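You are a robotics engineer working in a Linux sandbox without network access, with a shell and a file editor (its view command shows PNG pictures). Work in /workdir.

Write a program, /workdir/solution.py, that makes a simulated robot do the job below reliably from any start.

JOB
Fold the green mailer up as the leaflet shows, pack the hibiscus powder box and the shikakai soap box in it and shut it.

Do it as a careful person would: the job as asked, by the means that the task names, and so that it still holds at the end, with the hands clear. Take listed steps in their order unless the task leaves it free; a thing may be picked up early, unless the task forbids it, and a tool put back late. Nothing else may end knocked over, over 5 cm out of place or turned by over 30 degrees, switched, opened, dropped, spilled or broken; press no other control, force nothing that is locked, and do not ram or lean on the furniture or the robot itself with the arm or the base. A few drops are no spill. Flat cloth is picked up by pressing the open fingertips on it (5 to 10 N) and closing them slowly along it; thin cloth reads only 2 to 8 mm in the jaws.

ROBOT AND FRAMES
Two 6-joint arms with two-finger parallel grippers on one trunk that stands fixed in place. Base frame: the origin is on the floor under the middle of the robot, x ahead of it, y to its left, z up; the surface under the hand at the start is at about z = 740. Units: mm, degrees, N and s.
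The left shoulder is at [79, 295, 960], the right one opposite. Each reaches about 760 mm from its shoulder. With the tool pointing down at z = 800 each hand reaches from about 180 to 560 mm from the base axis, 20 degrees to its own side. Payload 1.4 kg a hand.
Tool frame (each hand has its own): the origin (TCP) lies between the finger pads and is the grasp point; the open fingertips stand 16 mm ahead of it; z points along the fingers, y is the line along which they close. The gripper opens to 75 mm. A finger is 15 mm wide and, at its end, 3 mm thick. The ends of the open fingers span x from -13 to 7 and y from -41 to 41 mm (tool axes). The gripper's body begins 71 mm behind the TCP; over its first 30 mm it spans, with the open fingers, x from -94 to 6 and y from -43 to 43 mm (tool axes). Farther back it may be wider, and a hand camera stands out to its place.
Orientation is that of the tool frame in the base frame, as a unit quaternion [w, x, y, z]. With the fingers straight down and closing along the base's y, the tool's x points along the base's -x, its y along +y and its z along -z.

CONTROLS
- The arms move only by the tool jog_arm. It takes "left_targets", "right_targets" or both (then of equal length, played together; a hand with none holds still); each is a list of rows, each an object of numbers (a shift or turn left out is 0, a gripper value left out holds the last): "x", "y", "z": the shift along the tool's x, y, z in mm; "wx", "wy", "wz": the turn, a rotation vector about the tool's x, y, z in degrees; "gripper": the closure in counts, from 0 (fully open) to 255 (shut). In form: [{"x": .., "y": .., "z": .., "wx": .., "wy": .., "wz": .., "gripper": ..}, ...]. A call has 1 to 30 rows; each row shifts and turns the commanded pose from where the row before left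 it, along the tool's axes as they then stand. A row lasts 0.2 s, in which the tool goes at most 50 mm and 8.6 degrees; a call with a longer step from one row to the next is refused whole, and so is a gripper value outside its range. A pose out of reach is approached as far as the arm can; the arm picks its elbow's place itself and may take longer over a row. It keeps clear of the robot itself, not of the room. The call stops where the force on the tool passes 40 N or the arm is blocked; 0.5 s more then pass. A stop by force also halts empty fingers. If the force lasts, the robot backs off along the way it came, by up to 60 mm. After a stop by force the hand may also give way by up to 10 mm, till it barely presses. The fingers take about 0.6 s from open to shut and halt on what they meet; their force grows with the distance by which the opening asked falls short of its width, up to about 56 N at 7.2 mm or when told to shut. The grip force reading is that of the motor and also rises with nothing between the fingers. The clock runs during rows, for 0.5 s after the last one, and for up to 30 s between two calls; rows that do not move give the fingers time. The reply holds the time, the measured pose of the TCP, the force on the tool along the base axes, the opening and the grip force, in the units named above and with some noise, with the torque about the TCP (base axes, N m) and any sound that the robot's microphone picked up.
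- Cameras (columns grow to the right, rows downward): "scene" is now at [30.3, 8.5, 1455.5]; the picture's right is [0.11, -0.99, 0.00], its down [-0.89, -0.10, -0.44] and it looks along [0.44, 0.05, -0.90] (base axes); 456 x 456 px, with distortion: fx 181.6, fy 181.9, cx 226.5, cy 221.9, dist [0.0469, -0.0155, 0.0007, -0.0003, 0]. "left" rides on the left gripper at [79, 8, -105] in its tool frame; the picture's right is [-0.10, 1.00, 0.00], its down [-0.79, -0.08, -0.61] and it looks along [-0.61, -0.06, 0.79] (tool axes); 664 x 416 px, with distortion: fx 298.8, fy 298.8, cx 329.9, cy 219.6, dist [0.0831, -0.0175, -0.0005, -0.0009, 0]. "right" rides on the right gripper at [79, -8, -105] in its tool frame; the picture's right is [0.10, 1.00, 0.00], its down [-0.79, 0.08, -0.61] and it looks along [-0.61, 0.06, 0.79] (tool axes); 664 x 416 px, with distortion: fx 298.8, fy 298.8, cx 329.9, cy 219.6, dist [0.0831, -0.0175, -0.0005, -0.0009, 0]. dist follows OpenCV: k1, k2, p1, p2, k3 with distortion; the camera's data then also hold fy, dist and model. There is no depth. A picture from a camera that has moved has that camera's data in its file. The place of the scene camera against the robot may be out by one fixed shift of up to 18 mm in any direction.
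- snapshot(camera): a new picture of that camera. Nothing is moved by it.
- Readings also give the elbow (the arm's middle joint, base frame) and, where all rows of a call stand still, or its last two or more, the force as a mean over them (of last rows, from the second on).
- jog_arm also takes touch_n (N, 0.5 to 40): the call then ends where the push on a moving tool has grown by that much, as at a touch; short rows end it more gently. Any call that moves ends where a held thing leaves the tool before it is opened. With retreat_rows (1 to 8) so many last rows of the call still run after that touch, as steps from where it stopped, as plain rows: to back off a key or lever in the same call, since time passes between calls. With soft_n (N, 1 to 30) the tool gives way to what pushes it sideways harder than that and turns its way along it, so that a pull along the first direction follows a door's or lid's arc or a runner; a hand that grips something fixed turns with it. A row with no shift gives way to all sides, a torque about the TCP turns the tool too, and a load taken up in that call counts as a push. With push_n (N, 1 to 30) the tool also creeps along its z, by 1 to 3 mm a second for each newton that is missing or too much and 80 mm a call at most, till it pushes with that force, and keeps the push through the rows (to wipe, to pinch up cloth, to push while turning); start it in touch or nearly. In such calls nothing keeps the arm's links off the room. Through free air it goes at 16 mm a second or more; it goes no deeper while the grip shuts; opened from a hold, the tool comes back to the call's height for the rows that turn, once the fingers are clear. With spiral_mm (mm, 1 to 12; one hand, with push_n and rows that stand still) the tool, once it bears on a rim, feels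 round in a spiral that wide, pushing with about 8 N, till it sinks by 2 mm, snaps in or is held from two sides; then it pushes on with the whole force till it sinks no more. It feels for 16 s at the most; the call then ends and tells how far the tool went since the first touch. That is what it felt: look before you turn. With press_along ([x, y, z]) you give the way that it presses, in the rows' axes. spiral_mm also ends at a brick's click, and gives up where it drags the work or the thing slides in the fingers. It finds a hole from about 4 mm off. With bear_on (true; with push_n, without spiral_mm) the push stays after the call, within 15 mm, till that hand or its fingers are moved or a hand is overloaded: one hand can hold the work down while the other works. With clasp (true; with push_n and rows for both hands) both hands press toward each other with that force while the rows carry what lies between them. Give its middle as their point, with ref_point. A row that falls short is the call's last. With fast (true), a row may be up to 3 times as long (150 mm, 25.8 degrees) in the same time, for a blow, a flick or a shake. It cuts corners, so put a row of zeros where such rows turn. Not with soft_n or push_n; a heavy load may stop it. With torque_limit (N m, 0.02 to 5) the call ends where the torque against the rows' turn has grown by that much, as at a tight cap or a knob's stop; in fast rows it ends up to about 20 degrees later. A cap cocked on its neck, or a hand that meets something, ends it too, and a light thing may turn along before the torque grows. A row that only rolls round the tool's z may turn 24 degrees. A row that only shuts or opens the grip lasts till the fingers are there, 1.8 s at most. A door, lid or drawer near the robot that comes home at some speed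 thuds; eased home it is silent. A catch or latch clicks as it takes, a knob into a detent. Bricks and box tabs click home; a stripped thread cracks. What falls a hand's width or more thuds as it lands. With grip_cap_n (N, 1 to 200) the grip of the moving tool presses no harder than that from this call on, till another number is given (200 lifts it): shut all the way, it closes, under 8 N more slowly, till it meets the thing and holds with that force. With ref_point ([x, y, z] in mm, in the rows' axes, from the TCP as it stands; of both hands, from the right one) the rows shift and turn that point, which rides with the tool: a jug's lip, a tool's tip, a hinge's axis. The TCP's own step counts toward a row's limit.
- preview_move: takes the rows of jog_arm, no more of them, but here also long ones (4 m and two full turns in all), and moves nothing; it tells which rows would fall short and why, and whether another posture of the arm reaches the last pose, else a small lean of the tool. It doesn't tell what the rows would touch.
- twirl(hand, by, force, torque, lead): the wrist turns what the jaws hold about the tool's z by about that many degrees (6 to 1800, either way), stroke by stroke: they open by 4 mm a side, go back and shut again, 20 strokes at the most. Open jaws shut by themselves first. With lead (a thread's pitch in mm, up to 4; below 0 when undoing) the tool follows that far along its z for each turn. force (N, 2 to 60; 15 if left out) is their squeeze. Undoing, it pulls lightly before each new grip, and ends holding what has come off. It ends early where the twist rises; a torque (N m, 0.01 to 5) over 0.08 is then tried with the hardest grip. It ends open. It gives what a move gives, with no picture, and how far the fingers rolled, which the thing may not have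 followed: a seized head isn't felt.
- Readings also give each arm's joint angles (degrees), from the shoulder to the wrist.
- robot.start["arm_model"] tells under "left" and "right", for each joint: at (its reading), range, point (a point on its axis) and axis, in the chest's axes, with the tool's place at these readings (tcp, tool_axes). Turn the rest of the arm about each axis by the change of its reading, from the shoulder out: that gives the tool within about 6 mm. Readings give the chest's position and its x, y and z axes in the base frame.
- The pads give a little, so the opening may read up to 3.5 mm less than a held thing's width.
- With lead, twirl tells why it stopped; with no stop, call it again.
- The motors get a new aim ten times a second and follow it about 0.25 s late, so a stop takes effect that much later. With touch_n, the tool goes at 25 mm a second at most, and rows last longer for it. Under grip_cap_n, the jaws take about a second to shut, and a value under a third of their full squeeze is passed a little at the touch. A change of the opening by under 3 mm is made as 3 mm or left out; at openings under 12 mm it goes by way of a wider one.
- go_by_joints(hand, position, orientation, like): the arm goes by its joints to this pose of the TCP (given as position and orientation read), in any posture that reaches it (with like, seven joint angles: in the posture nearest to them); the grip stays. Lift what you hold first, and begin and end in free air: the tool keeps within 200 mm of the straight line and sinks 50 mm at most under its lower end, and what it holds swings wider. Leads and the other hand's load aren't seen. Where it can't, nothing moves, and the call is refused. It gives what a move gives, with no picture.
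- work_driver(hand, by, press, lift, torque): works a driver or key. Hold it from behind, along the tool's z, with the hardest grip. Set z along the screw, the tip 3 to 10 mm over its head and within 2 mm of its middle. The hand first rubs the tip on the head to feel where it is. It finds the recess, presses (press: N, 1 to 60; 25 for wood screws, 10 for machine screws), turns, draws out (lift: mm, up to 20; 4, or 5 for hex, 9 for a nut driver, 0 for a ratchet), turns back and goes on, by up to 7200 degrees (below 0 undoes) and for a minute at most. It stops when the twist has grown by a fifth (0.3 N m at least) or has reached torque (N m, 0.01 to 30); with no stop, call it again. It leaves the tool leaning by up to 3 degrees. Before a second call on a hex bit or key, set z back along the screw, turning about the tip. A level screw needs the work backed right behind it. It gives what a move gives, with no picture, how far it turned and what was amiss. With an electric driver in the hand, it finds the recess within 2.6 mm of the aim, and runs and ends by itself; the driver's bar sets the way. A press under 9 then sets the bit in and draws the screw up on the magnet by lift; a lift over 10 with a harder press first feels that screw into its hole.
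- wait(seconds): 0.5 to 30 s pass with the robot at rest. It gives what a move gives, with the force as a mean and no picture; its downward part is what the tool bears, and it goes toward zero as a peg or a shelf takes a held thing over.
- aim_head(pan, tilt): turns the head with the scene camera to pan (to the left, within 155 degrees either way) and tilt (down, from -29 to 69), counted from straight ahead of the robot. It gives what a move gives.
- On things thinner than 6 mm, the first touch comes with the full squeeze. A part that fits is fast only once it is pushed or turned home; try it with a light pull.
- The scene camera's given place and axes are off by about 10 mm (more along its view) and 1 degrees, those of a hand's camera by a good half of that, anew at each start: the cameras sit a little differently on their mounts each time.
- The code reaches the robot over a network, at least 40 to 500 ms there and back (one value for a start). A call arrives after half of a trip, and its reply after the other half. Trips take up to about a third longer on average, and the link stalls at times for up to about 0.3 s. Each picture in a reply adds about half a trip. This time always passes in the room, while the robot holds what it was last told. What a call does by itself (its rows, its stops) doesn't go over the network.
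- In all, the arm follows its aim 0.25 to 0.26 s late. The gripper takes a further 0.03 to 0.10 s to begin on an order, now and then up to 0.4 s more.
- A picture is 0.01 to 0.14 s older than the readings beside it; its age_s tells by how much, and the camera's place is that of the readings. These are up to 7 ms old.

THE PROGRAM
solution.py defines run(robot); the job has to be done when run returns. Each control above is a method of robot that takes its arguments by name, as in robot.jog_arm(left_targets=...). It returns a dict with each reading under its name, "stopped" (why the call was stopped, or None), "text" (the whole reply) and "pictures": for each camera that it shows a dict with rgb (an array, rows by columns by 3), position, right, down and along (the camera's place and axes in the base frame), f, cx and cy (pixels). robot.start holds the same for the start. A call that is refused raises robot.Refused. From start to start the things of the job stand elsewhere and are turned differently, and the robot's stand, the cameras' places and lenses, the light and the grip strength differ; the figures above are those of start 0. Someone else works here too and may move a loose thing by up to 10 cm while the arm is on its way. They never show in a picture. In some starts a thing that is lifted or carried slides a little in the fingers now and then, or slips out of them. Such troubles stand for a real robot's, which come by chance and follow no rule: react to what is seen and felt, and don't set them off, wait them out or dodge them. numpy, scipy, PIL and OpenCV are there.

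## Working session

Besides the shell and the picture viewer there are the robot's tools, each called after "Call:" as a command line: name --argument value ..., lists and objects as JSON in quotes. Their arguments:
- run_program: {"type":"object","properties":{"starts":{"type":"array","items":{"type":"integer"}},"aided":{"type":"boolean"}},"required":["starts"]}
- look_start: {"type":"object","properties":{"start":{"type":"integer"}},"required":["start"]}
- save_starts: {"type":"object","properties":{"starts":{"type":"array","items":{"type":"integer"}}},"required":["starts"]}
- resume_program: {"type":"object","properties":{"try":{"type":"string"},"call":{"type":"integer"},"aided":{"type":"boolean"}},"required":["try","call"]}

Start 0 reads:
time: 0.0
left_position: [368.8, 202.4, 950.8]
left_orientation: [0.005, 0.0, 1.0, -0.006]
left_wrist_force: [-0.1, 1.0, 0.6]
left_torque: [-0.03, 0.02, 0.0]
left_opening: 75.0
left_gripper_force: 0.0
left_joint angles: [15.2, 20.2, 0.0, 87.3, 71.8, 89.5, 15.2]
left_elbow: [167.0, 271.2, 1207.9]
right_position: [320.8, -90.7, 971.4]
right_orientation: [-0.001, -0.002, 1.0, 0.003]
right_wrist_force: [-0.8, 0.2, -0.2]
right_torque: [-0.03, -0.01, -0.02]
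right_opening: 75.0
right_gripper_force: 0.1
right_joint angles: [34.4, 21.6, 0.0, 80.7, 77.5, 89.7, 34.2]
right_elbow: [156.9, -234.1, 1205.0]
chest position: [-0.1, 0.1, 959.8]
chest axes: [[1.0, 0.0, 0.0], [0.0, 1.0, 0.0], [0.0, 0.0, 1.0]]
head pan, tilt: [6.3, 63.9]
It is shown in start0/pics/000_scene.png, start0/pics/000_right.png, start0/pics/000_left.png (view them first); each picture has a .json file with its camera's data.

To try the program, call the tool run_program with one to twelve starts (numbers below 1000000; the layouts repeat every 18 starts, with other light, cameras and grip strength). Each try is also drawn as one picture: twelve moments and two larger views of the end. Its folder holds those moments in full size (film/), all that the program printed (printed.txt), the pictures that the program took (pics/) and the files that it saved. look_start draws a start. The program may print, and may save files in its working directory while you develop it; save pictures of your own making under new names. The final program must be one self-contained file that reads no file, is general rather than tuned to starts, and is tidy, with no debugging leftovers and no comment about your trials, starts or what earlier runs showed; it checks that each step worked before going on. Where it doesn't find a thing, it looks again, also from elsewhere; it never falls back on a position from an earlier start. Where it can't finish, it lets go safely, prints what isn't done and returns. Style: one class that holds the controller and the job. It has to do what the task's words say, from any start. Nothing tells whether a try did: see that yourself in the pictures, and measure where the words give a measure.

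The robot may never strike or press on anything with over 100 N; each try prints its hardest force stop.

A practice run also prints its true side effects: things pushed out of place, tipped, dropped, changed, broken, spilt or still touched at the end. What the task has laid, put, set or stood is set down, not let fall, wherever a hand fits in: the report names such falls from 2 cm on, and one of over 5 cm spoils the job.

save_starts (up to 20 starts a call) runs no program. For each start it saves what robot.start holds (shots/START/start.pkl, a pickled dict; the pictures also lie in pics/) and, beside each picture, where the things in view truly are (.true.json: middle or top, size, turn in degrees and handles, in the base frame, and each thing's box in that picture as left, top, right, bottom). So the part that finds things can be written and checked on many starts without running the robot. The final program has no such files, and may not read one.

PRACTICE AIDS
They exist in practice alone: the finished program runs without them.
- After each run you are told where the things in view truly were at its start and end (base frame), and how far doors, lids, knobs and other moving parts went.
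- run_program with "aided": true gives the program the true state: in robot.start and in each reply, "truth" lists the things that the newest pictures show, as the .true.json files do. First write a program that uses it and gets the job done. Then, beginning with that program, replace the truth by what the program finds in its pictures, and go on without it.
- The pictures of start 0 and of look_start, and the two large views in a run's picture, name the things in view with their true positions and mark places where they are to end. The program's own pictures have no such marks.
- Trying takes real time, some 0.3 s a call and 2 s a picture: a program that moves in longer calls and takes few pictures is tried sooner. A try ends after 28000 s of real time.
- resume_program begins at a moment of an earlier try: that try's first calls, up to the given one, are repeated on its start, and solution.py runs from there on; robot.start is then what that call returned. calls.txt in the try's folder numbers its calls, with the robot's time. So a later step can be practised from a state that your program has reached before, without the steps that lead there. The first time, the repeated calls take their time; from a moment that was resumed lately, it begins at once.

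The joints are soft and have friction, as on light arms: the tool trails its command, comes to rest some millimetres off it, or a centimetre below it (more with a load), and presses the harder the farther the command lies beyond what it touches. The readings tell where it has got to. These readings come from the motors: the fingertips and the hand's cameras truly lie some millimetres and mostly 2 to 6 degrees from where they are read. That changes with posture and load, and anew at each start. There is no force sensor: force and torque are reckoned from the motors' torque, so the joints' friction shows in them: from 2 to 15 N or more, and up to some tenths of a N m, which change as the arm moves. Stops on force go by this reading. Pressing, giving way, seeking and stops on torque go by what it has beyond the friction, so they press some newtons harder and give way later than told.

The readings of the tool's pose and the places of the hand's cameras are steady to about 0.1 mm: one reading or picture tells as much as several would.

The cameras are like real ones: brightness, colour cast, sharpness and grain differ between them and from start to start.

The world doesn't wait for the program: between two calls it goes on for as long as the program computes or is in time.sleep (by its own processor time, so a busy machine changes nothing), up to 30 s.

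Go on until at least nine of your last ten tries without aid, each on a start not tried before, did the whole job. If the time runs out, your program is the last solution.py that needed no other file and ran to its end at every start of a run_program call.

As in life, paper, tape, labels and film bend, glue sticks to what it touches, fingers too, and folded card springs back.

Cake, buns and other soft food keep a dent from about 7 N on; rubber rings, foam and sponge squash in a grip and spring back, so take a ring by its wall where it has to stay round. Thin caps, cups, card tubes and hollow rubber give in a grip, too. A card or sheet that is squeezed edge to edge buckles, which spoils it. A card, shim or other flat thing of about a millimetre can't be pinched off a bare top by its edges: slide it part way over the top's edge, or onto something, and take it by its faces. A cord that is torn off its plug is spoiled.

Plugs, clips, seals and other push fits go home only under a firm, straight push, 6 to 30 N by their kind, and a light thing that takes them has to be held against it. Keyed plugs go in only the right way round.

```bash
cd /workdir; ls -laR . | head -50; cat start0/pics/*.json; nproc; free -g; python3 -V
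```

```text
.:
total 16
drwxr-xr-x  4 agent agent 4096 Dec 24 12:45 .
drwxr-xr-x 22 root  root  4096 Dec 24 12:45 ..
drwxr-xr-x  2 agent agent 4096 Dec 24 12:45 pics
drwxr-xr-x  3 agent agent 4096 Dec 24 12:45 start0

./pics:
total 8
drwxr-xr-x 2 agent agent 4096 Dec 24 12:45 .
drwxr-xr-x 4 agent agent 4096 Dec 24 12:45 ..

./start0:
total 12
drwxr-xr-x 3 agent agent 4096 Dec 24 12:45 .
drwxr-xr-x 4 agent agent 4096 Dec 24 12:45 ..
drwxr-xr-x 2 agent agent 4096 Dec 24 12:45 pics

./start0/pics:
total 1116
drwxr-xr-x 2 agent agent   4096 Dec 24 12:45 .
drwxr-xr-x 3 agent agent   4096 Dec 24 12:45 ..
-rw-r--r-- 1 agent agent    274 Jan  1  1970 000_left.json
-rw-r--r-- 1 agent agent 413759 Jan  1  1970 000_left.png
-rw-r--r-- 1 agent agent    272 Jan  1  1970 000_right.json
-rw-r--r-- 1 agent agent 429418 Jan  1  1970 000_right.png
-rw-r--r-- 1 agent agent    272 Jan  1  1970 000_scene.json
-rw-r--r-- 1 agent agent 274395 Jan  1  1970 000_scene.png
{"position": [288.8, 211.3, 1054.2], "right": [0.0983, 0.9951, -0.0109], "down": [0.78, -0.0703, 0.6219], "along": [0.6181, -0.0696, -0.783], "f": 298.8, "cx": 329.9, "cy": 219.6, "fy": 298.8, "dist": [0.0831, -0.0175, -0.0005, -0.0009, 0], "model": "radial", "age_s": 0.02}{"position": [242.2, -97.7, 1076.8], "right": [-0.1, 0.995, 0.0053], "down": [0.7871, 0.0759, 0.6121], "along": [0.6086, 0.0654, -0.7908], "f": 298.8, "cx": 329.9, "cy": 219.6, "fy": 298.8, "dist": [0.0831, -0.0175, -0.0005, -0.0009, 0], "model": "radial", "age_s": 0.032}{"position": [30.3, 8.5, 1455.5], "right": [0.1101, -0.9939, 0.0], "down": [-0.8922, -0.0989, -0.4406], "along": [0.4379, 0.0485, -0.8977], "f": 181.6, "cx": 226.5, "cy": 221.9, "fy": 181.9, "dist": [0.0469, -0.0155, 0.0007, -0.0003, 0], "model": "radial", "age_s": 0.044}2
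               total        used        free      shared  buff/cache   available
Mem:               3           0           3           0           0           3
Swap:              0           0           0
Python 3.13.15
```

View /workdir/start0/pics/000_scene.png

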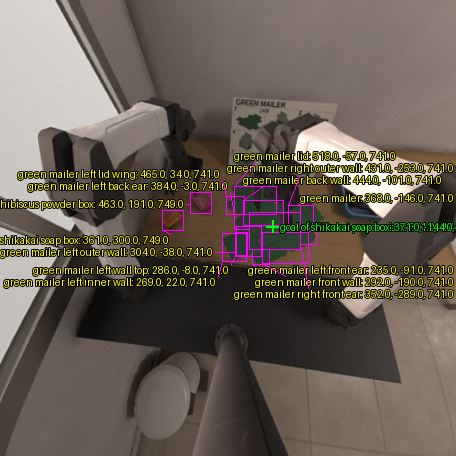

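View /workdir/start0/pics/000_right.png

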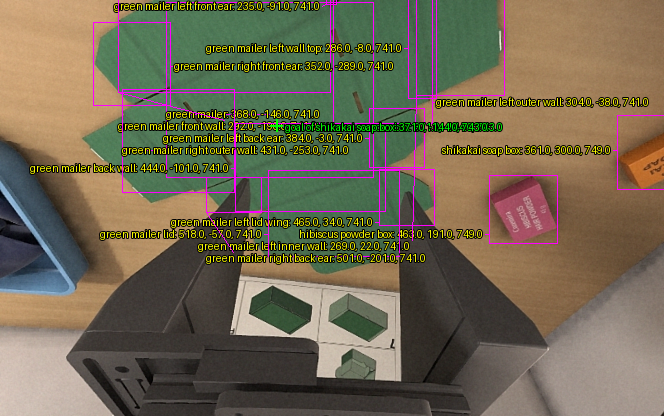

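View /workdir/start0/pics/000_left.png

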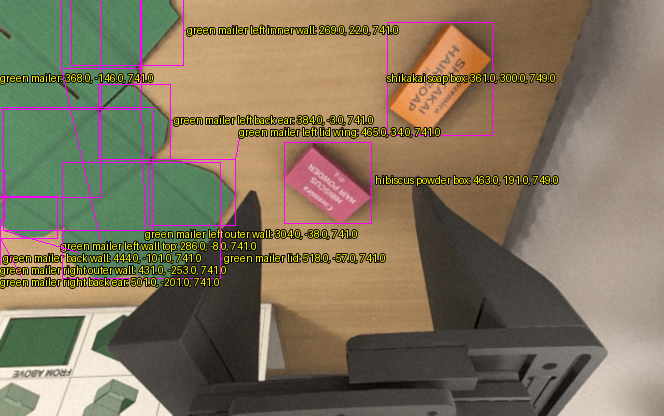

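Call:
save_starts --starts '[0,1,2,3,4,5,6,7,8,9,10,11,12,13,14,15,16,17]'

```text
shots/0: start.pkl, pics/000_scene.true.json, pics/000_right.true.json, pics/000_left.true.json
shots/1: start.pkl, pics/000_scene.true.json, pics/000_right.true.json, pics/000_left.true.json
shots/2: start.pkl, pics/000_scene.true.json, pics/000_right.true.json, pics/000_left.true.json
shots/3: start.pkl, pics/000_scene.true.json, pics/000_right.true.json, pics/000_left.true.json
shots/4: start.pkl, pics/000_scene.true.json, pics/000_right.true.json, pics/000_left.true.json
shots/5: start.pkl, pics/000_scene.true.json, pics/000_right.true.json, pics/000_left.true.json
shots/6: start.pkl, pics/000_scene.true.json, pics/000_right.true.json, pics/000_left.true.json
shots/7: start.pkl, pics/000_scene.true.json, pics/000_right.true.json, pics/000_left.true.json
shots/8: start.pkl, pics/000_scene.true.json, pics/000_right.true.json, pics/000_left.true.json
shots/9: start.pkl, pics/000_scene.true.json, pics/000_right.true.json, pics/000_left.true.json
shots/10: start.pkl, pics/000_scene.true.json, pics/000_right.true.json, pics/000_left.true.json
shots/11: start.pkl, pics/000_scene.true.json, pics/000_right.true.json, pics/000_left.true.json
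shots/12: start.pkl, pics/000_scene.true.json, pics/000_right.true.json, pics/000_left.true.json
shots/13: start.pkl, pics/000_scene.true.json, pics/000_right.true.json, pics/000_left.true.json
shots/14: start.pkl, pics/000_scene.true.json, pics/000_right.true.json, pics/000_left.true.json
shots/15: start.pkl, pics/000_scene.true.json, pics/000_right.true.json, pics/000_left.true.json
shots/16: start.pkl, pics/000_scene.true.json, pics/000_right.true.json, pics/000_left.true.json
shots/17: start.pkl, pics/000_scene.true.json, pics/000_right.true.json, pics/000_left.true.json
```

```bash
cd /workdir; ls -R shots/0; python3 -c "
import json
for c in ['scene','right']:
    d=json.load(open(f'shots/0/pics/000_{c}.true.json'))
    print(type(d))
    if isinstance(d,list):
        for x in d: print(x)
    else:
        for k,v in d.items(): print(k,v)
import pickle
s=pickle.load(open('shots/0/start.pkl','rb'))
for k,v in s.items():
    if k!='pictures': print(k,':',v)
for k,v in s['pictures'].items():
    print(k,{a:(b if a!='rgb' else b.shape) for a,b in v.items()})
"; pip list 2>/dev/null
```

```text
shots/0:
pics
start.pkl

shots/0/pics:
000_left.json
000_left.png
000_left.true.json
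000_right.json
000_right.png
000_right.true.json
000_scene.json
000_scene.png
000_scene.true.json
<class 'dict'>
time_s 0.0
things [{'name': 'green mailer', 'centre': [368.0, -146.0, 741.0], 'size': [186.0, 113.0, 3.0], 'yaw': -59.0, 'tilt': 0, 'foot_top_z': [740.0, 743.0], 'box': [249, 212, 300, 249]}, {'name': 'hibiscus powder box', 'centre': [463.0, 191.0, 749.0], 'size': [90.0, 52.0, 19.0], 'yaw': -136.0, 'tilt': 0, 'foot_top_z': [740.0, 759.0], 'box': [190, 192, 211, 213]}, {'name': 'green mailer inside', 'top': [371.0, -144.0, 743.0], 'size': [142.0, 86.0], 'yaw': -59.0}, {'name': 'shikakai soap box', 'centre': [361.0, 300.0, 749.0], 'size': [78.0, 48.0, 19.0], 'yaw': -36.0, 'tilt': 0, 'foot_top_z': [740.0, 759.0], 'box': [162, 210, 183, 230]}, {'name': 'green mailer left outer wall', 'centre': [304.0, -38.0, 741.0], 'moves': 'turns', 'axis': [0.86, 0.51, 0.0], 'pivot': [320.0, -65.0, 741.0], 'now': -0.0, 'shut_open': [90.0, 0.0], 'box': [236, 226, 261, 256]}, {'name': 'green mailer left front ear', 'centre': [235.0, -91.0, 741.0], 'handles': [[228.0, -72.0, 741.0]], 'moves': 'turns', 'axis': [0.86, 0.51, 0.0], 'pivot': [246.0, -113.0, 741.0], 'now': -0.0, 'shut_open': [90.0, 0.0], 'box': [252, 249, 269, 264]}, {'name': 'green mailer left wall top', 'centre': [286.0, -8.0, 741.0], 'moves': 'turns', 'axis': [0.86, 0.51, 0.0], 'pivot': [288.0, -11.0, 741.0], 'now': 0.0, 'shut_open': [90.0, 0.0], 'box': [235, 232, 247, 255]}, {'name': 'green mailer left back ear', 'centre': [384.0, -3.0, 741.0], 'handles': [[371.0, 12.0, 741.0]], 'moves': 'turns', 'axis': [0.86, 0.51, 0.0], 'pivot': [398.0, -23.0, 741.0], 'now': 0.0, 'shut_open': [90.0, 0.0], 'box': [234, 214, 249, 229]}, {'name': 'green mailer front wall', 'centre': [292.0, -190.0, 741.0], 'moves': 'turns', 'axis': [-0.51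, 0.86, 0.0], 'pivot': [319.0, -174.0, 741.0], 'now': 0.0, 'shut_open': [90.0, 0.0], 'box': [262, 232, 308, 263]}, {'name': 'green mailer left inner wall', 'centre': [269.0, 22.0, 741.0], 'handles': [[257.0, 42.0, 741.0]], 'moves': 'turns', 'axis': [0.86, 0.51, 0.0], 'pivot': [285.0, -5.0, 741.0], 'now': 0.0, 'shut_open': [90.0, 0.0], 'box': [222, 233, 246, 261]}, {'name': 'green mailer back wall', 'centre': [444.0, -101.0, 741.0], 'moves': 'turns', 'axis': [0.51, -0.86, 0.0], 'pivot': [416.0, -117.0, 741.0], 'now': -0.0, 'shut_open': [90.0, 0.0], 'box': [243, 200, 283, 225]}, {'name': 'green mailer left lid wing', 'centre': [465.0, 34.0, 741.0], 'handles': [[463.0, 59.0, 741.0]], 'moves': 'turns', 'axis': [0.86, 0.51, 0.0], 'pivot': [475.0, 13.0, 741.0], 'now': 0.0, 'shut_open': [90.0, 0.0], 'box': [226, 196, 244, 214]}, {'name': 'green mailer right outer wall', 'centre': [431.0, -253.0, 741.0], 'moves': 'turns', 'axis': [-0.86, -0.51, 0.0], 'pivot': [415.0, -226.0, 741.0], 'now': -0.0, 'shut_open': [90.0, 0.0], 'box': [288, 205, 313, 231]}, {'name': 'green mailer lid', 'centre': [518.0, -57.0, 741.0], 'moves': 'turns', 'axis': [0.51, -0.86, 0.0], 'pivot': [471.0, -85.0, 741.0], 'now': -0.0, 'shut_open': [90.0, 0.0], 'box': [234, 186, 276, 214]}, {'name': 'green mailer right front ear', 'centre': [352.0, -289.0, 741.0], 'handles': [[365.0, -303.0, 741.0]], 'moves': 'turns', 'axis': [-0.86, -0.51, 0.0], 'pivot': [337.0, -268.0, 741.0], 'now': -0.0, 'shut_open': [90.0, 0.0], 'box': [300, 228, 316, 244]}, {'name': 'green mailer right back ear', 'centre': [501.0, -201.0, 741.0], 'handles': [[507.0, -219.0, 741.0]], 'moves': 'turns', 'axis': [-0.86, -0.51, 0.0], 'pivot': [490.0, -178.0, 741.0], 'now': 0.0, 'shut_open': [90.0, 0.0]}]
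<class 'dict'>
time_s 0.0
things [{'name': 'green mailer', 'centre': [368.0, -146.0, 741.0], 'size': [186.0, 113.0, 3.0], 'yaw': -59.0, 'tilt': 0, 'foot_top_z': [740.0, 743.0], 'box': [166, 2, 373, 177]}, {'name': 'hibiscus powder box', 'centre': [463.0, 191.0, 749.0], 'size': [90.0, 52.0, 19.0], 'yaw': -136.0, 'tilt': 0, 'foot_top_z': [740.0, 759.0], 'box': [489, 175, 557, 243]}, {'name': 'green mailer inside', 'top': [371.0, -144.0, 743.0], 'size': [142.0, 86.0], 'yaw': -59.0}, {'name': 'shikakai soap box', 'centre': [361.0, 300.0, 749.0], 'size': [78.0, 48.0, 19.0], 'yaw': -36.0, 'tilt': 0, 'foot_top_z': [740.0, 759.0], 'box': [617, 115, 696, 189]}, {'name': 'green mailer left outer wall', 'centre': [304.0, -38.0, 741.0], 'moves': 'turns', 'axis': [0.86, 0.51, 0.0], 'pivot': [320.0, -65.0, 741.0], 'now': -0.0, 'shut_open': [90.0, 0.0], 'box': [333, -2, 432, 123]}, {'name': 'green mailer left front ear', 'centre': [235.0, -91.0, 741.0], 'handles': [[228.0, -72.0, 741.0]], 'moves': 'turns', 'axis': [0.86, 0.51, 0.0], 'pivot': [246.0, -113.0, 741.0], 'now': -0.0, 'shut_open': [90.0, 0.0], 'box': [326, -1, 336, 4]}, {'name': 'green mailer left wall top', 'centre': [286.0, -8.0, 741.0], 'moves': 'turns', 'axis': [0.86, 0.51, 0.0], 'pivot': [288.0, -11.0, 741.0], 'now': 0.0, 'shut_open': [90.0, 0.0], 'box': [408, -2, 436, 98]}, {'name': 'green mailer left back ear', 'centre': [384.0, -3.0, 741.0], 'handles': [[371.0, 12.0, 741.0]], 'moves': 'turns', 'axis': [0.86, 0.51, 0.0], 'pivot': [398.0, -23.0, 741.0], 'now': 0.0, 'shut_open': [90.0, 0.0], 'box': [369, 108, 424, 167]}, {'name': 'green mailer front wall', 'centre': [292.0, -190.0, 741.0], 'moves': 'turns', 'axis': [-0.51, 0.86, 0.0], 'pivot': [319.0, -174.0, 741.0], 'now': 0.0, 'shut_open': [90.0, 0.0], 'box': [118, -6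, 330, 92]}, {'name': 'green mailer left inner wall', 'centre': [269.0, 22.0, 741.0], 'handles': [[257.0, 42.0, 741.0]], 'moves': 'turns', 'axis': [0.86, 0.51, 0.0], 'pivot': [285.0, -5.0, 741.0], 'now': 0.0, 'shut_open': [90.0, 0.0], 'box': [416, -4, 504, 95]}, {'name': 'green mailer back wall', 'centre': [444.0, -101.0, 741.0], 'moves': 'turns', 'axis': [0.51, -0.86, 0.0], 'pivot': [416.0, -117.0, 741.0], 'now': -0.0, 'shut_open': [90.0, 0.0], 'box': [235, 123, 385, 211]}, {'name': 'green mailer left lid wing', 'centre': [465.0, 34.0, 741.0], 'handles': [[463.0, 59.0, 741.0]], 'moves': 'turns', 'axis': [0.86, 0.51, 0.0], 'pivot': [475.0, 13.0, 741.0], 'now': 0.0, 'shut_open': [90.0, 0.0], 'box': [379, 169, 434, 225]}, {'name': 'green mailer right outer wall', 'centre': [431.0, -253.0, 741.0], 'moves': 'turns', 'axis': [-0.86, -0.51, 0.0], 'pivot': [415.0, -226.0, 741.0], 'now': -0.0, 'shut_open': [90.0, 0.0], 'box': [122, 89, 234, 192]}, {'name': 'green mailer lid', 'centre': [518.0, -57.0, 741.0], 'moves': 'turns', 'axis': [0.51, -0.86, 0.0], 'pivot': [471.0, -85.0, 741.0], 'now': -0.0, 'shut_open': [90.0, 0.0], 'box': [268, 170, 399, 256]}, {'name': 'green mailer right front ear', 'centre': [352.0, -289.0, 741.0], 'handles': [[365.0, -303.0, 741.0]], 'moves': 'turns', 'axis': [-0.86, -0.51, 0.0], 'pivot': [337.0, -268.0, 741.0], 'now': -0.0, 'shut_open': [90.0, 0.0], 'box': [93, 22, 170, 105]}, {'name': 'green mailer right back ear', 'centre': [501.0, -201.0, 741.0], 'handles': [[507.0, -219.0, 741.0]], 'moves': 'turns', 'axis': [-0.86, -0.51, 0.0], 'pivot': [490.0, -178.0, 741.0], 'now': 0.0, 'shut_open': [90.0, 0.0], 'box': [206, 177, 261, 212]}]
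stopped : None
text : time: 0.0
left_position: [368.8, 202.4, 950.8]
left_orientation: [0.005, 0.0, 1.0, -0.006]
left_wrist_force: [-0.1, 1.0, 0.6]
left_torque: [-0.03, 0.02, 0.0]
left_opening: 75.0
left_gripper_force: 0.0
left_joint angles: [15.2, 20.2, 0.0, 87.3, 71.8, 89.5, 15.2]
left_elbow: [167.0, 271.2, 1207.9]
right_position: [320.8, -90.7, 971.4]
right_orientation: [-0.001, -0.002, 1.0, 0.003]
right_wrist_force: [-0.8, 0.2, -0.2]
right_torque: [-0.03, -0.01, -0.02]
right_opening: 75.0
right_gripper_force: 0.1
right_joint angles: [34.4, 21.6, 0.0, 80.7, 77.5, 89.7, 34.2]
right_elbow: [156.9, -234.1, 1205.0]
chest position: [-0.1, 0.1, 959.8]
chest axes: [[1.0, 0.0, 0.0], [0.0, 1.0, 0.0], [0.0, 0.0, 1.0]]
head pan, tilt: [6.3, 63.9]
time : 0.0
left_position : [368.8, 202.4, 950.8]
left_orientation : [0.005, 0.0, 1.0, -0.006]
left_wrist_force : [-0.1, 1.0, 0.6]
left_torque : [-0.03, 0.02, 0.0]
left_opening : 75.0
left_gripper_force : 0.0
left_joint angles : [15.2, 20.2, 0.0, 87.3, 71.8, 89.5, 15.2]
left_elbow : [167.0, 271.2, 1207.9]
right_position : [320.8, -90.7, 971.4]
right_orientation : [-0.001, -0.002, 1.0, 0.003]
right_wrist_force : [-0.8, 0.2, -0.2]
right_torque : [-0.03, -0.01, -0.02]
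right_opening : 75.0
right_gripper_force : 0.1
right_joint angles : [34.4, 21.6, 0.0, 80.7, 77.5, 89.7, 34.2]
right_elbow : [156.9, -234.1, 1205.0]
chest position : [-0.1, 0.1, 959.8]
chest axes : [[1.0, 0.0, 0.0], [0.0, 1.0, 0.0], [0.0, 0.0, 1.0]]
head pan, tilt : [6.3, 63.9]
arm_model : {'left': {'at': [15.21, 20.21, 0.0, 87.26, 71.78, 89.5, 15.21], 'range': [[-148.0, 173.0], [-88.0, 118.0], [0.0, 0.0], [2.0, 175.0], [-88.0, 88.0], [2.0, 178.0], [-118.0, 118.0]], 'point': [[60.0, 300.0, -40.9], [79.3, 294.7, 0.0], [79.3, 294.7, 0.0], [167.3, 270.8, 247.7], [410.2, 204.7, 231.4], [449.3, 194.2, 158.0], [411.5, 204.1, 122.2]], 'axis': [[0.0, 0.0, -1.0], [0.2624, 0.965, 0.0], [0.0, 0.0, 0.0], [0.2624, 0.965, 0.0], [0.2624, 0.965, 0.0], [0.9649, -0.2624, 0.0132], [-0.0104, 0.0119, 0.9999]], 'slides': [False, False, False, False, False, False, False], 'tcp': [368.9, 202.5, -9.3], 'tool_axes': [[-0.9999, 0.0, -0.0104], [0.0002, 0.9999, -0.0119], [0.0104, -0.0119, -0.9999]]}, 'right': {'at': [34.37, 21.63, 0.0, 80.72, 77.55, 89.7, 34.21], 'range': [[-148.0, 173.0], [-88.0, 118.0], [0.0, 0.0], [2.0, 175.0], [-88.0, 88.0], [2.0, 178.0], [-118.0, 118.0]], 'point': [[60.0, -300.0, -40.9], [76.5, -288.7, 0.0], [76.5, -288.7, 0.0], [156.8, -233.7, 245.4], [365.0, -91.4, 251.6], [397.7, -69.0, 177.7], [365.0, -91.1, 142.3]], 'axis': [[0.0, 0.0, 1.0], [-0.5645, 0.8254, 0.0], [0.0, 0.0, 0.0], [-0.5645, 0.8254, 0.0], [-0.5645, 0.8254, 0.0], [-0.8254, -0.5645, -0.0017], [-0.0015, 0.0054, -1.0]], 'slides': [False, False, False, False, False, False, False], 'tcp': [320.8, -90.6, 11.4], 'tool_axes': [[-1.0, -0.0027, 0.0015], [-0.0027, 1.0, 0.0054], [-0.0015, 0.0054, -1.0]]}}
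scene {'position': array([  30.3,    8.5, 1455.5]), 'right': array([ 0.1101, -0.9939,  0.    ]), 'down': array([-0.8922, -0.0989, -0.4406]), 'along': array([ 0.4379,  0.0485, -0.8977]), 'f': 181.6, 'cx': 226.5, 'cy': 221.9, 'fy': 181.9, 'dist': array([ 0.0469, -0.0155,  0.0007, -0.0003,  0.    ]), 'model': 'radial', 'age_s': 0.044, 'rgb': (456, 456, 3)}
right {'position': array([ 242.2,  -97.7, 1076.8]), 'right': array([-0.1   ,  0.995 ,  0.0053]), 'down': array([0.7871, 0.0759, 0.6121]), 'along': array([ 0.6086,  0.0654, -0.7908]), 'f': 298.8, 'cx': 329.9, 'cy': 219.6, 'fy': 298.8, 'dist': array([ 0.0831, -0.0175, -0.0005, -0.0009,  0.    ]), 'model': 'radial', 'age_s': 0.032, 'rgb': (416, 664, 3)}
left {'position': array([ 288.8,  211.3, 1054.2]), 'right': array([ 0.0983,  0.9951, -0.0109]), 'down': array([ 0.78  , -0.0703,  0.6219]), 'along': array([ 0.6181, -0.0696, -0.783 ]), 'f': 298.8, 'cx': 329.9, 'cy': 219.6, 'fy': 298.8, 'dist': array([ 0.0831, -0.0175, -0.0005, -0.0009,  0.    ]), 'model': 'radial', 'age_s': 0.02, 'rgb': (416, 664, 3)}
```

```bash
cd /workdir; python3 -c "
import json,pickle
import numpy as np
from PIL import Image
for s in range(18):
    T={}
    for c in ['scene','right','left']:
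        d=json.load(open(f'shots/{s}/pics/000_{c}.true.json'))
        for t in d['things']: T[t['name']]=t
    print(s, [(n[:14],t.get('centre',t.get('top')),t['size'],t['yaw']) for n,t in T.items() if 'size' in t])
    print('    ',[n.replace('green mailer ','') for n in T if 'size' not in T[n]])
ims=[Image.open(f'shots/{s}/pics/000_scene.png').convert('RGB') for s in range(18)]
for k in range(2):
    W=Image.new('RGB',(456*3,456*3))
    for i in range(9): W.paste(ims[k*9+i],(456*(i%3),456*(i//3)))
    W.save(f'pics/ov{k}.png')
"; python3 -c "import numba" ; python3 -c "import mujoco"; python3 -c "import matplotlib"; python3 -c "import cv2,scipy;print(cv2.__version__,scipy.__version__)"
```

```text
0 [('green mailer', [368.0, -146.0, 741.0], [186.0, 113.0, 3.0], -59.0), ('hibiscus powde', [463.0, 191.0, 749.0], [90.0, 52.0, 19.0], -136.0), ('green mailer i', [371.0, -144.0, 743.0], [142.0, 86.0], -59.0), ('shikakai soap ', [361.0, 300.0, 749.0], [78.0, 48.0, 19.0], -36.0)]
     ['left outer wall', 'left front ear', 'left wall top', 'left back ear', 'front wall', 'left inner wall', 'back wall', 'left lid wing', 'right outer wall', 'lid', 'right front ear', 'right back ear']
1 [('green mailer', [467.0, -44.0, 741.0], [186.0, 113.0, 3.0], -109.0), ('hibiscus powde', [455.0, 336.0, 749.0], [90.0, 52.0, 19.0], -143.0), ('green mailer i', [471.0, -45.0, 743.0], [142.0, 86.0], -109.0), ('shikakai soap ', [368.0, 225.0, 749.0], [78.0, 48.0, 19.0], -47.0)]
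     ['right front ear', 'front wall', 'right outer wall', 'right wall top', 'left front ear', 'right inner wall', 'right back ear', 'left inner wall', 'left wall top', 'left outer wall', 'back wall', 'right lid wing']
2 [('green mailer', [307.0, -15.0, 741.0], [186.0, 113.0, 3.0], -108.0), ('hibiscus powde', [332.0, 310.0, 749.0], [90.0, 52.0, 19.0], -19.0), ('green mailer i', [311.0, -16.0, 743.0], [142.0, 86.0], -108.0), ('shikakai soap ', [278.0, 211.0, 749.0], [78.0, 48.0, 19.0], -140.0)]
     ['front wall', 'right outer wall', 'right front ear', 'left inner wall', 'back wall', 'right wall top', 'right back ear', 'left wall top', 'right inner wall', 'left front ear', 'left outer wall', 'left back ear']
3 [('green mailer', [320.0, -160.0, 741.0], [186.0, 113.0, 3.0], -121.0), ('hibiscus powde', [612.0, -16.0, 749.0], [90.0, 52.0, 19.0], -25.0), ('green mailer i', [324.0, -162.0, 743.0], [142.0, 86.0], -121.0), ('shikakai soap ', [559.0, 166.0, 749.0], [78.0, 48.0, 19.0], 109.0)]
     ['front wall', 'back wall', 'right outer wall', 'right front ear', 'left outer wall', 'right back ear', 'left front ear', 'right wall top', 'left back ear', 'left wall top', 'right inner wall', 'lid']
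4 [('green mailer', [387.0, -168.0, 741.0], [186.0, 113.0, 3.0], 95.0), ('hibiscus powde', [606.0, 119.0, 749.0], [90.0, 52.0, 19.0], 63.0), ('green mailer i', [383.0, -168.0, 743.0], [142.0, 86.0], 95.0), ('shikakai soap ', [569.0, -11.0, 749.0], [78.0, 48.0, 19.0], 15.0)]
     ['back wall', 'lid', 'left back ear', 'left lid wing', 'right back ear', 'right lid wing', 'left outer wall', 'right outer wall', 'left wall top', 'front wall', 'left inner wall', 'right wall top']
5 [('green mailer', [382.0, -173.0, 741.0], [186.0, 113.0, 3.0], 140.0), ('hibiscus powde', [564.0, 13.0, 749.0], [90.0, 52.0, 19.0], 111.0), ('green mailer i', [379.0, -177.0, 743.0], [142.0, 86.0], 140.0), ('shikakai soap ', [405.0, 106.0, 749.0], [78.0, 48.0, 19.0], -162.0)]
     ['right inner wall', 'back wall', 'right front ear', 'right wall top', 'lid', 'right outer wall', 'right back ear', 'left back ear', 'right lid wing', 'left lid wing', 'left outer wall', 'tuck flap']
6 [('green mailer', [433.0, -152.0, 741.0], [186.0, 113.0, 3.0], 119.0), ('hibiscus powde', [472.0, 302.0, 749.0], [90.0, 52.0, 19.0], 44.0), ('green mailer i', [429.0, -154.0, 743.0], [142.0, 86.0], 119.0), ('shikakai soap ', [348.0, 223.0, 749.0], [78.0, 48.0, 19.0], -91.0)]
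     ['right inner wall', 'right back ear', 'back wall', 'right lid wing', 'right wall top', 'lid', 'right outer wall', 'right front ear', 'tuck flap', 'left lid wing', 'left back ear', 'front wall']
7 [('green mailer', [287.0, -96.0, 741.0], [186.0, 113.0, 3.0], -145.0), ('hibiscus powde', [584.0, -135.0, 749.0], [90.0, 52.0, 19.0], 93.0), ('green mailer i', [289.0, -99.0, 743.0], [142.0, 86.0], -145.0), ('shikakai soap ', [493.0, 98.0, 749.0], [78.0, 48.0, 19.0], -2.0)]
     ['back wall', 'left front ear', 'lid', 'left back ear', 'right back ear', 'left lid wing', 'right lid wing', 'front wall', 'left outer wall', 'tuck flap', 'left wall top', 'left inner wall']
8 [('green mailer', [321.0, -131.0, 741.0], [186.0, 113.0, 3.0], -169.0), ('hibiscus powde', [611.0, 100.0, 749.0], [90.0, 52.0, 19.0], -8.0), ('green mailer i', [321.0, -135.0, 743.0], [142.0, 86.0], -169.0), ('shikakai soap ', [449.0, 91.0, 749.0], [78.0, 48.0, 19.0], -59.0)]
     ['back wall', 'lid', 'right back ear', 'left back ear', 'right lid wing', 'front wall', 'left lid wing', 'right outer wall', 'left front ear', 'left outer wall', 'tuck flap', 'left wall top']
9 [('green mailer', [365.0, -117.0, 741.0], [186.0, 113.0, 3.0], -73.0), ('hibiscus powde', [602.0, 274.0, 749.0], [90.0, 52.0, 19.0], -70.0), ('green mailer i', [369.0, -116.0, 743.0], [142.0, 86.0], -73.0), ('shikakai soap ', [567.0, 148.0, 749.0], [78.0, 48.0, 19.0], 17.0)]
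     ['left inner wall', 'left wall top', 'front wall', 'left outer wall', 'right front ear', 'left back ear', 'right outer wall', 'left front ear', 'right wall top', 'back wall', 'left lid wing', 'right back ear']
10 [('green mailer', [458.0, -79.0, 741.0], [186.0, 113.0, 3.0], -144.0), ('hibiscus powde', [381.0, 92.0, 749.0], [90.0, 52.0, 19.0], 30.0), ('green mailer i', [460.0, -82.0, 743.0], [142.0, 86.0], -144.0), ('shikakai soap ', [479.0, 154.0, 749.0], [78.0, 48.0, 19.0], 81.0)]
     ['right wall top', 'right inner wall', 'right outer wall', 'right front ear', 'front wall', 'right back ear', 'left front ear', 'back wall', 'right lid wing', 'left outer wall', 'lid', 'left wall top']
11 [('green mailer', [461.0, -266.0, 741.0], [186.0, 113.0, 3.0], 95.0), ('hibiscus powde', [598.0, 135.0, 749.0], [90.0, 52.0, 19.0], -169.0), ('green mailer i', [457.0, -267.0, 743.0], [142.0, 86.0], 95.0), ('shikakai soap ', [588.0, -36.0, 749.0], [78.0, 48.0, 19.0], -136.0)]
     ['lid', 'back wall', 'right lid wing', 'right back ear', 'tuck flap', 'left lid wing', 'left back ear', 'right outer wall', 'right wall top', 'right inner wall', 'left outer wall', 'front wall']
12 [('green mailer', [317.0, -98.0, 741.0], [186.0, 113.0, 3.0], -108.0), ('hibiscus powde', [682.0, 15.0, 749.0], [90.0, 52.0, 19.0], -136.0), ('green mailer i', [321.0, -99.0, 743.0], [142.0, 86.0], -108.0), ('shikakai soap ', [516.0, 36.0, 749.0], [78.0, 48.0, 19.0], 60.0)]
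     ['left inner wall', 'left wall top', 'left front ear', 'left outer wall', 'right outer wall', 'right wall top', 'right front ear', 'right back ear', 'front wall', 'back wall', 'right inner wall', 'left back ear']
13 [('green mailer', [409.0, -35.0, 741.0], [186.0, 113.0, 3.0], -80.0), ('hibiscus powde', [502.0, 205.0, 749.0], [90.0, 52.0, 19.0], 17.0), ('green mailer i', [413.0, -35.0, 743.0], [142.0, 86.0], -80.0), ('shikakai soap ', [372.0, 252.0, 749.0], [78.0, 48.0, 19.0], -177.0), ('folded uniform', [366.0, -627.0, 747.0], [204.0, 180.0, 15.0], -91.0)]
     ['left inner wall', 'left wall top', 'left outer wall', 'left front ear', 'left back ear', 'right inner wall', 'left lid wing', 'front wall', 'right front ear', 'right wall top']
14 [('green mailer', [435.0, -46.0, 741.0], [186.0, 113.0, 3.0], -114.0), ('hibiscus powde', [675.0, 173.0, 749.0], [90.0, 52.0, 19.0], -32.0), ('green mailer i', [438.0, -47.0, 743.0], [142.0, 86.0], -114.0), ('shikakai soap ', [438.0, 260.0, 749.0], [78.0, 48.0, 19.0], 25.0)]
     ['right front ear', 'right outer wall', 'front wall', 'right wall top', 'right inner wall', 'right back ear', 'back wall', 'left front ear', 'left outer wall', 'right lid wing', 'left wall top', 'left back ear']
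15 [('green mailer', [303.0, -90.0, 741.0], [186.0, 113.0, 3.0], -149.0), ('hibiscus powde', [582.0, 21.0, 749.0], [90.0, 52.0, 19.0], 86.0), ('green mailer i', [305.0, -93.0, 743.0], [142.0, 86.0], -149.0), ('shikakai soap ', [508.0, 120.0, 749.0], [78.0, 48.0, 19.0], 151.0)]
     ['back wall', 'lid', 'right back ear', 'right lid wing', 'left back ear', 'left lid wing', 'tuck flap', 'right outer wall', 'left outer wall', 'front wall', 'left wall top', 'left front ear']
16 [('green mailer', [314.0, -149.0, 741.0], [186.0, 113.0, 3.0], 156.0), ('hibiscus powde', [501.0, 6.0, 749.0], [90.0, 52.0, 19.0], -79.0), ('green mailer i', [313.0, -153.0, 743.0], [142.0, 86.0], 156.0), ('shikakai soap ', [533.0, 198.0, 749.0], [78.0, 48.0, 19.0], -52.0)]
     ['back wall', 'left back ear', 'left outer wall', 'lid', 'left wall top', 'left lid wing', 'right front ear', 'front wall', 'left front ear', 'right back ear', 'left inner wall', 'right outer wall']
17 [('green mailer', [475.0, -77.0, 741.0], [186.0, 113.0, 3.0], 177.0), ('hibiscus powde', [591.0, 160.0, 749.0], [90.0, 52.0, 19.0], 160.0), ('green mailer i', [474.0, -81.0, 743.0], [142.0, 86.0], 177.0), ('shikakai soap ', [363.0, 224.0, 749.0], [78.0, 48.0, 19.0], 93.0), ('folded uniform', [366.0, -627.0, 747.0], [204.0, 180.0, 15.0], -91.0)]
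     ['right front ear', 'tuck flap', 'right lid wing', 'right inner wall', 'right wall top', 'right outer wall', 'front wall', 'lid', 'right back ear', 'uniform shorts']
4.12.0 1.16.1Traceback (most recent call last):
  File "<string>", line 1, in <module>
    import numba
ModuleNotFoundError: No module named 'numba'
Traceback (most recent call last):
  File "<string>", line 1, in <module>
    import matplotlib
ModuleNotFoundError: No module named 'matplotlib'
```

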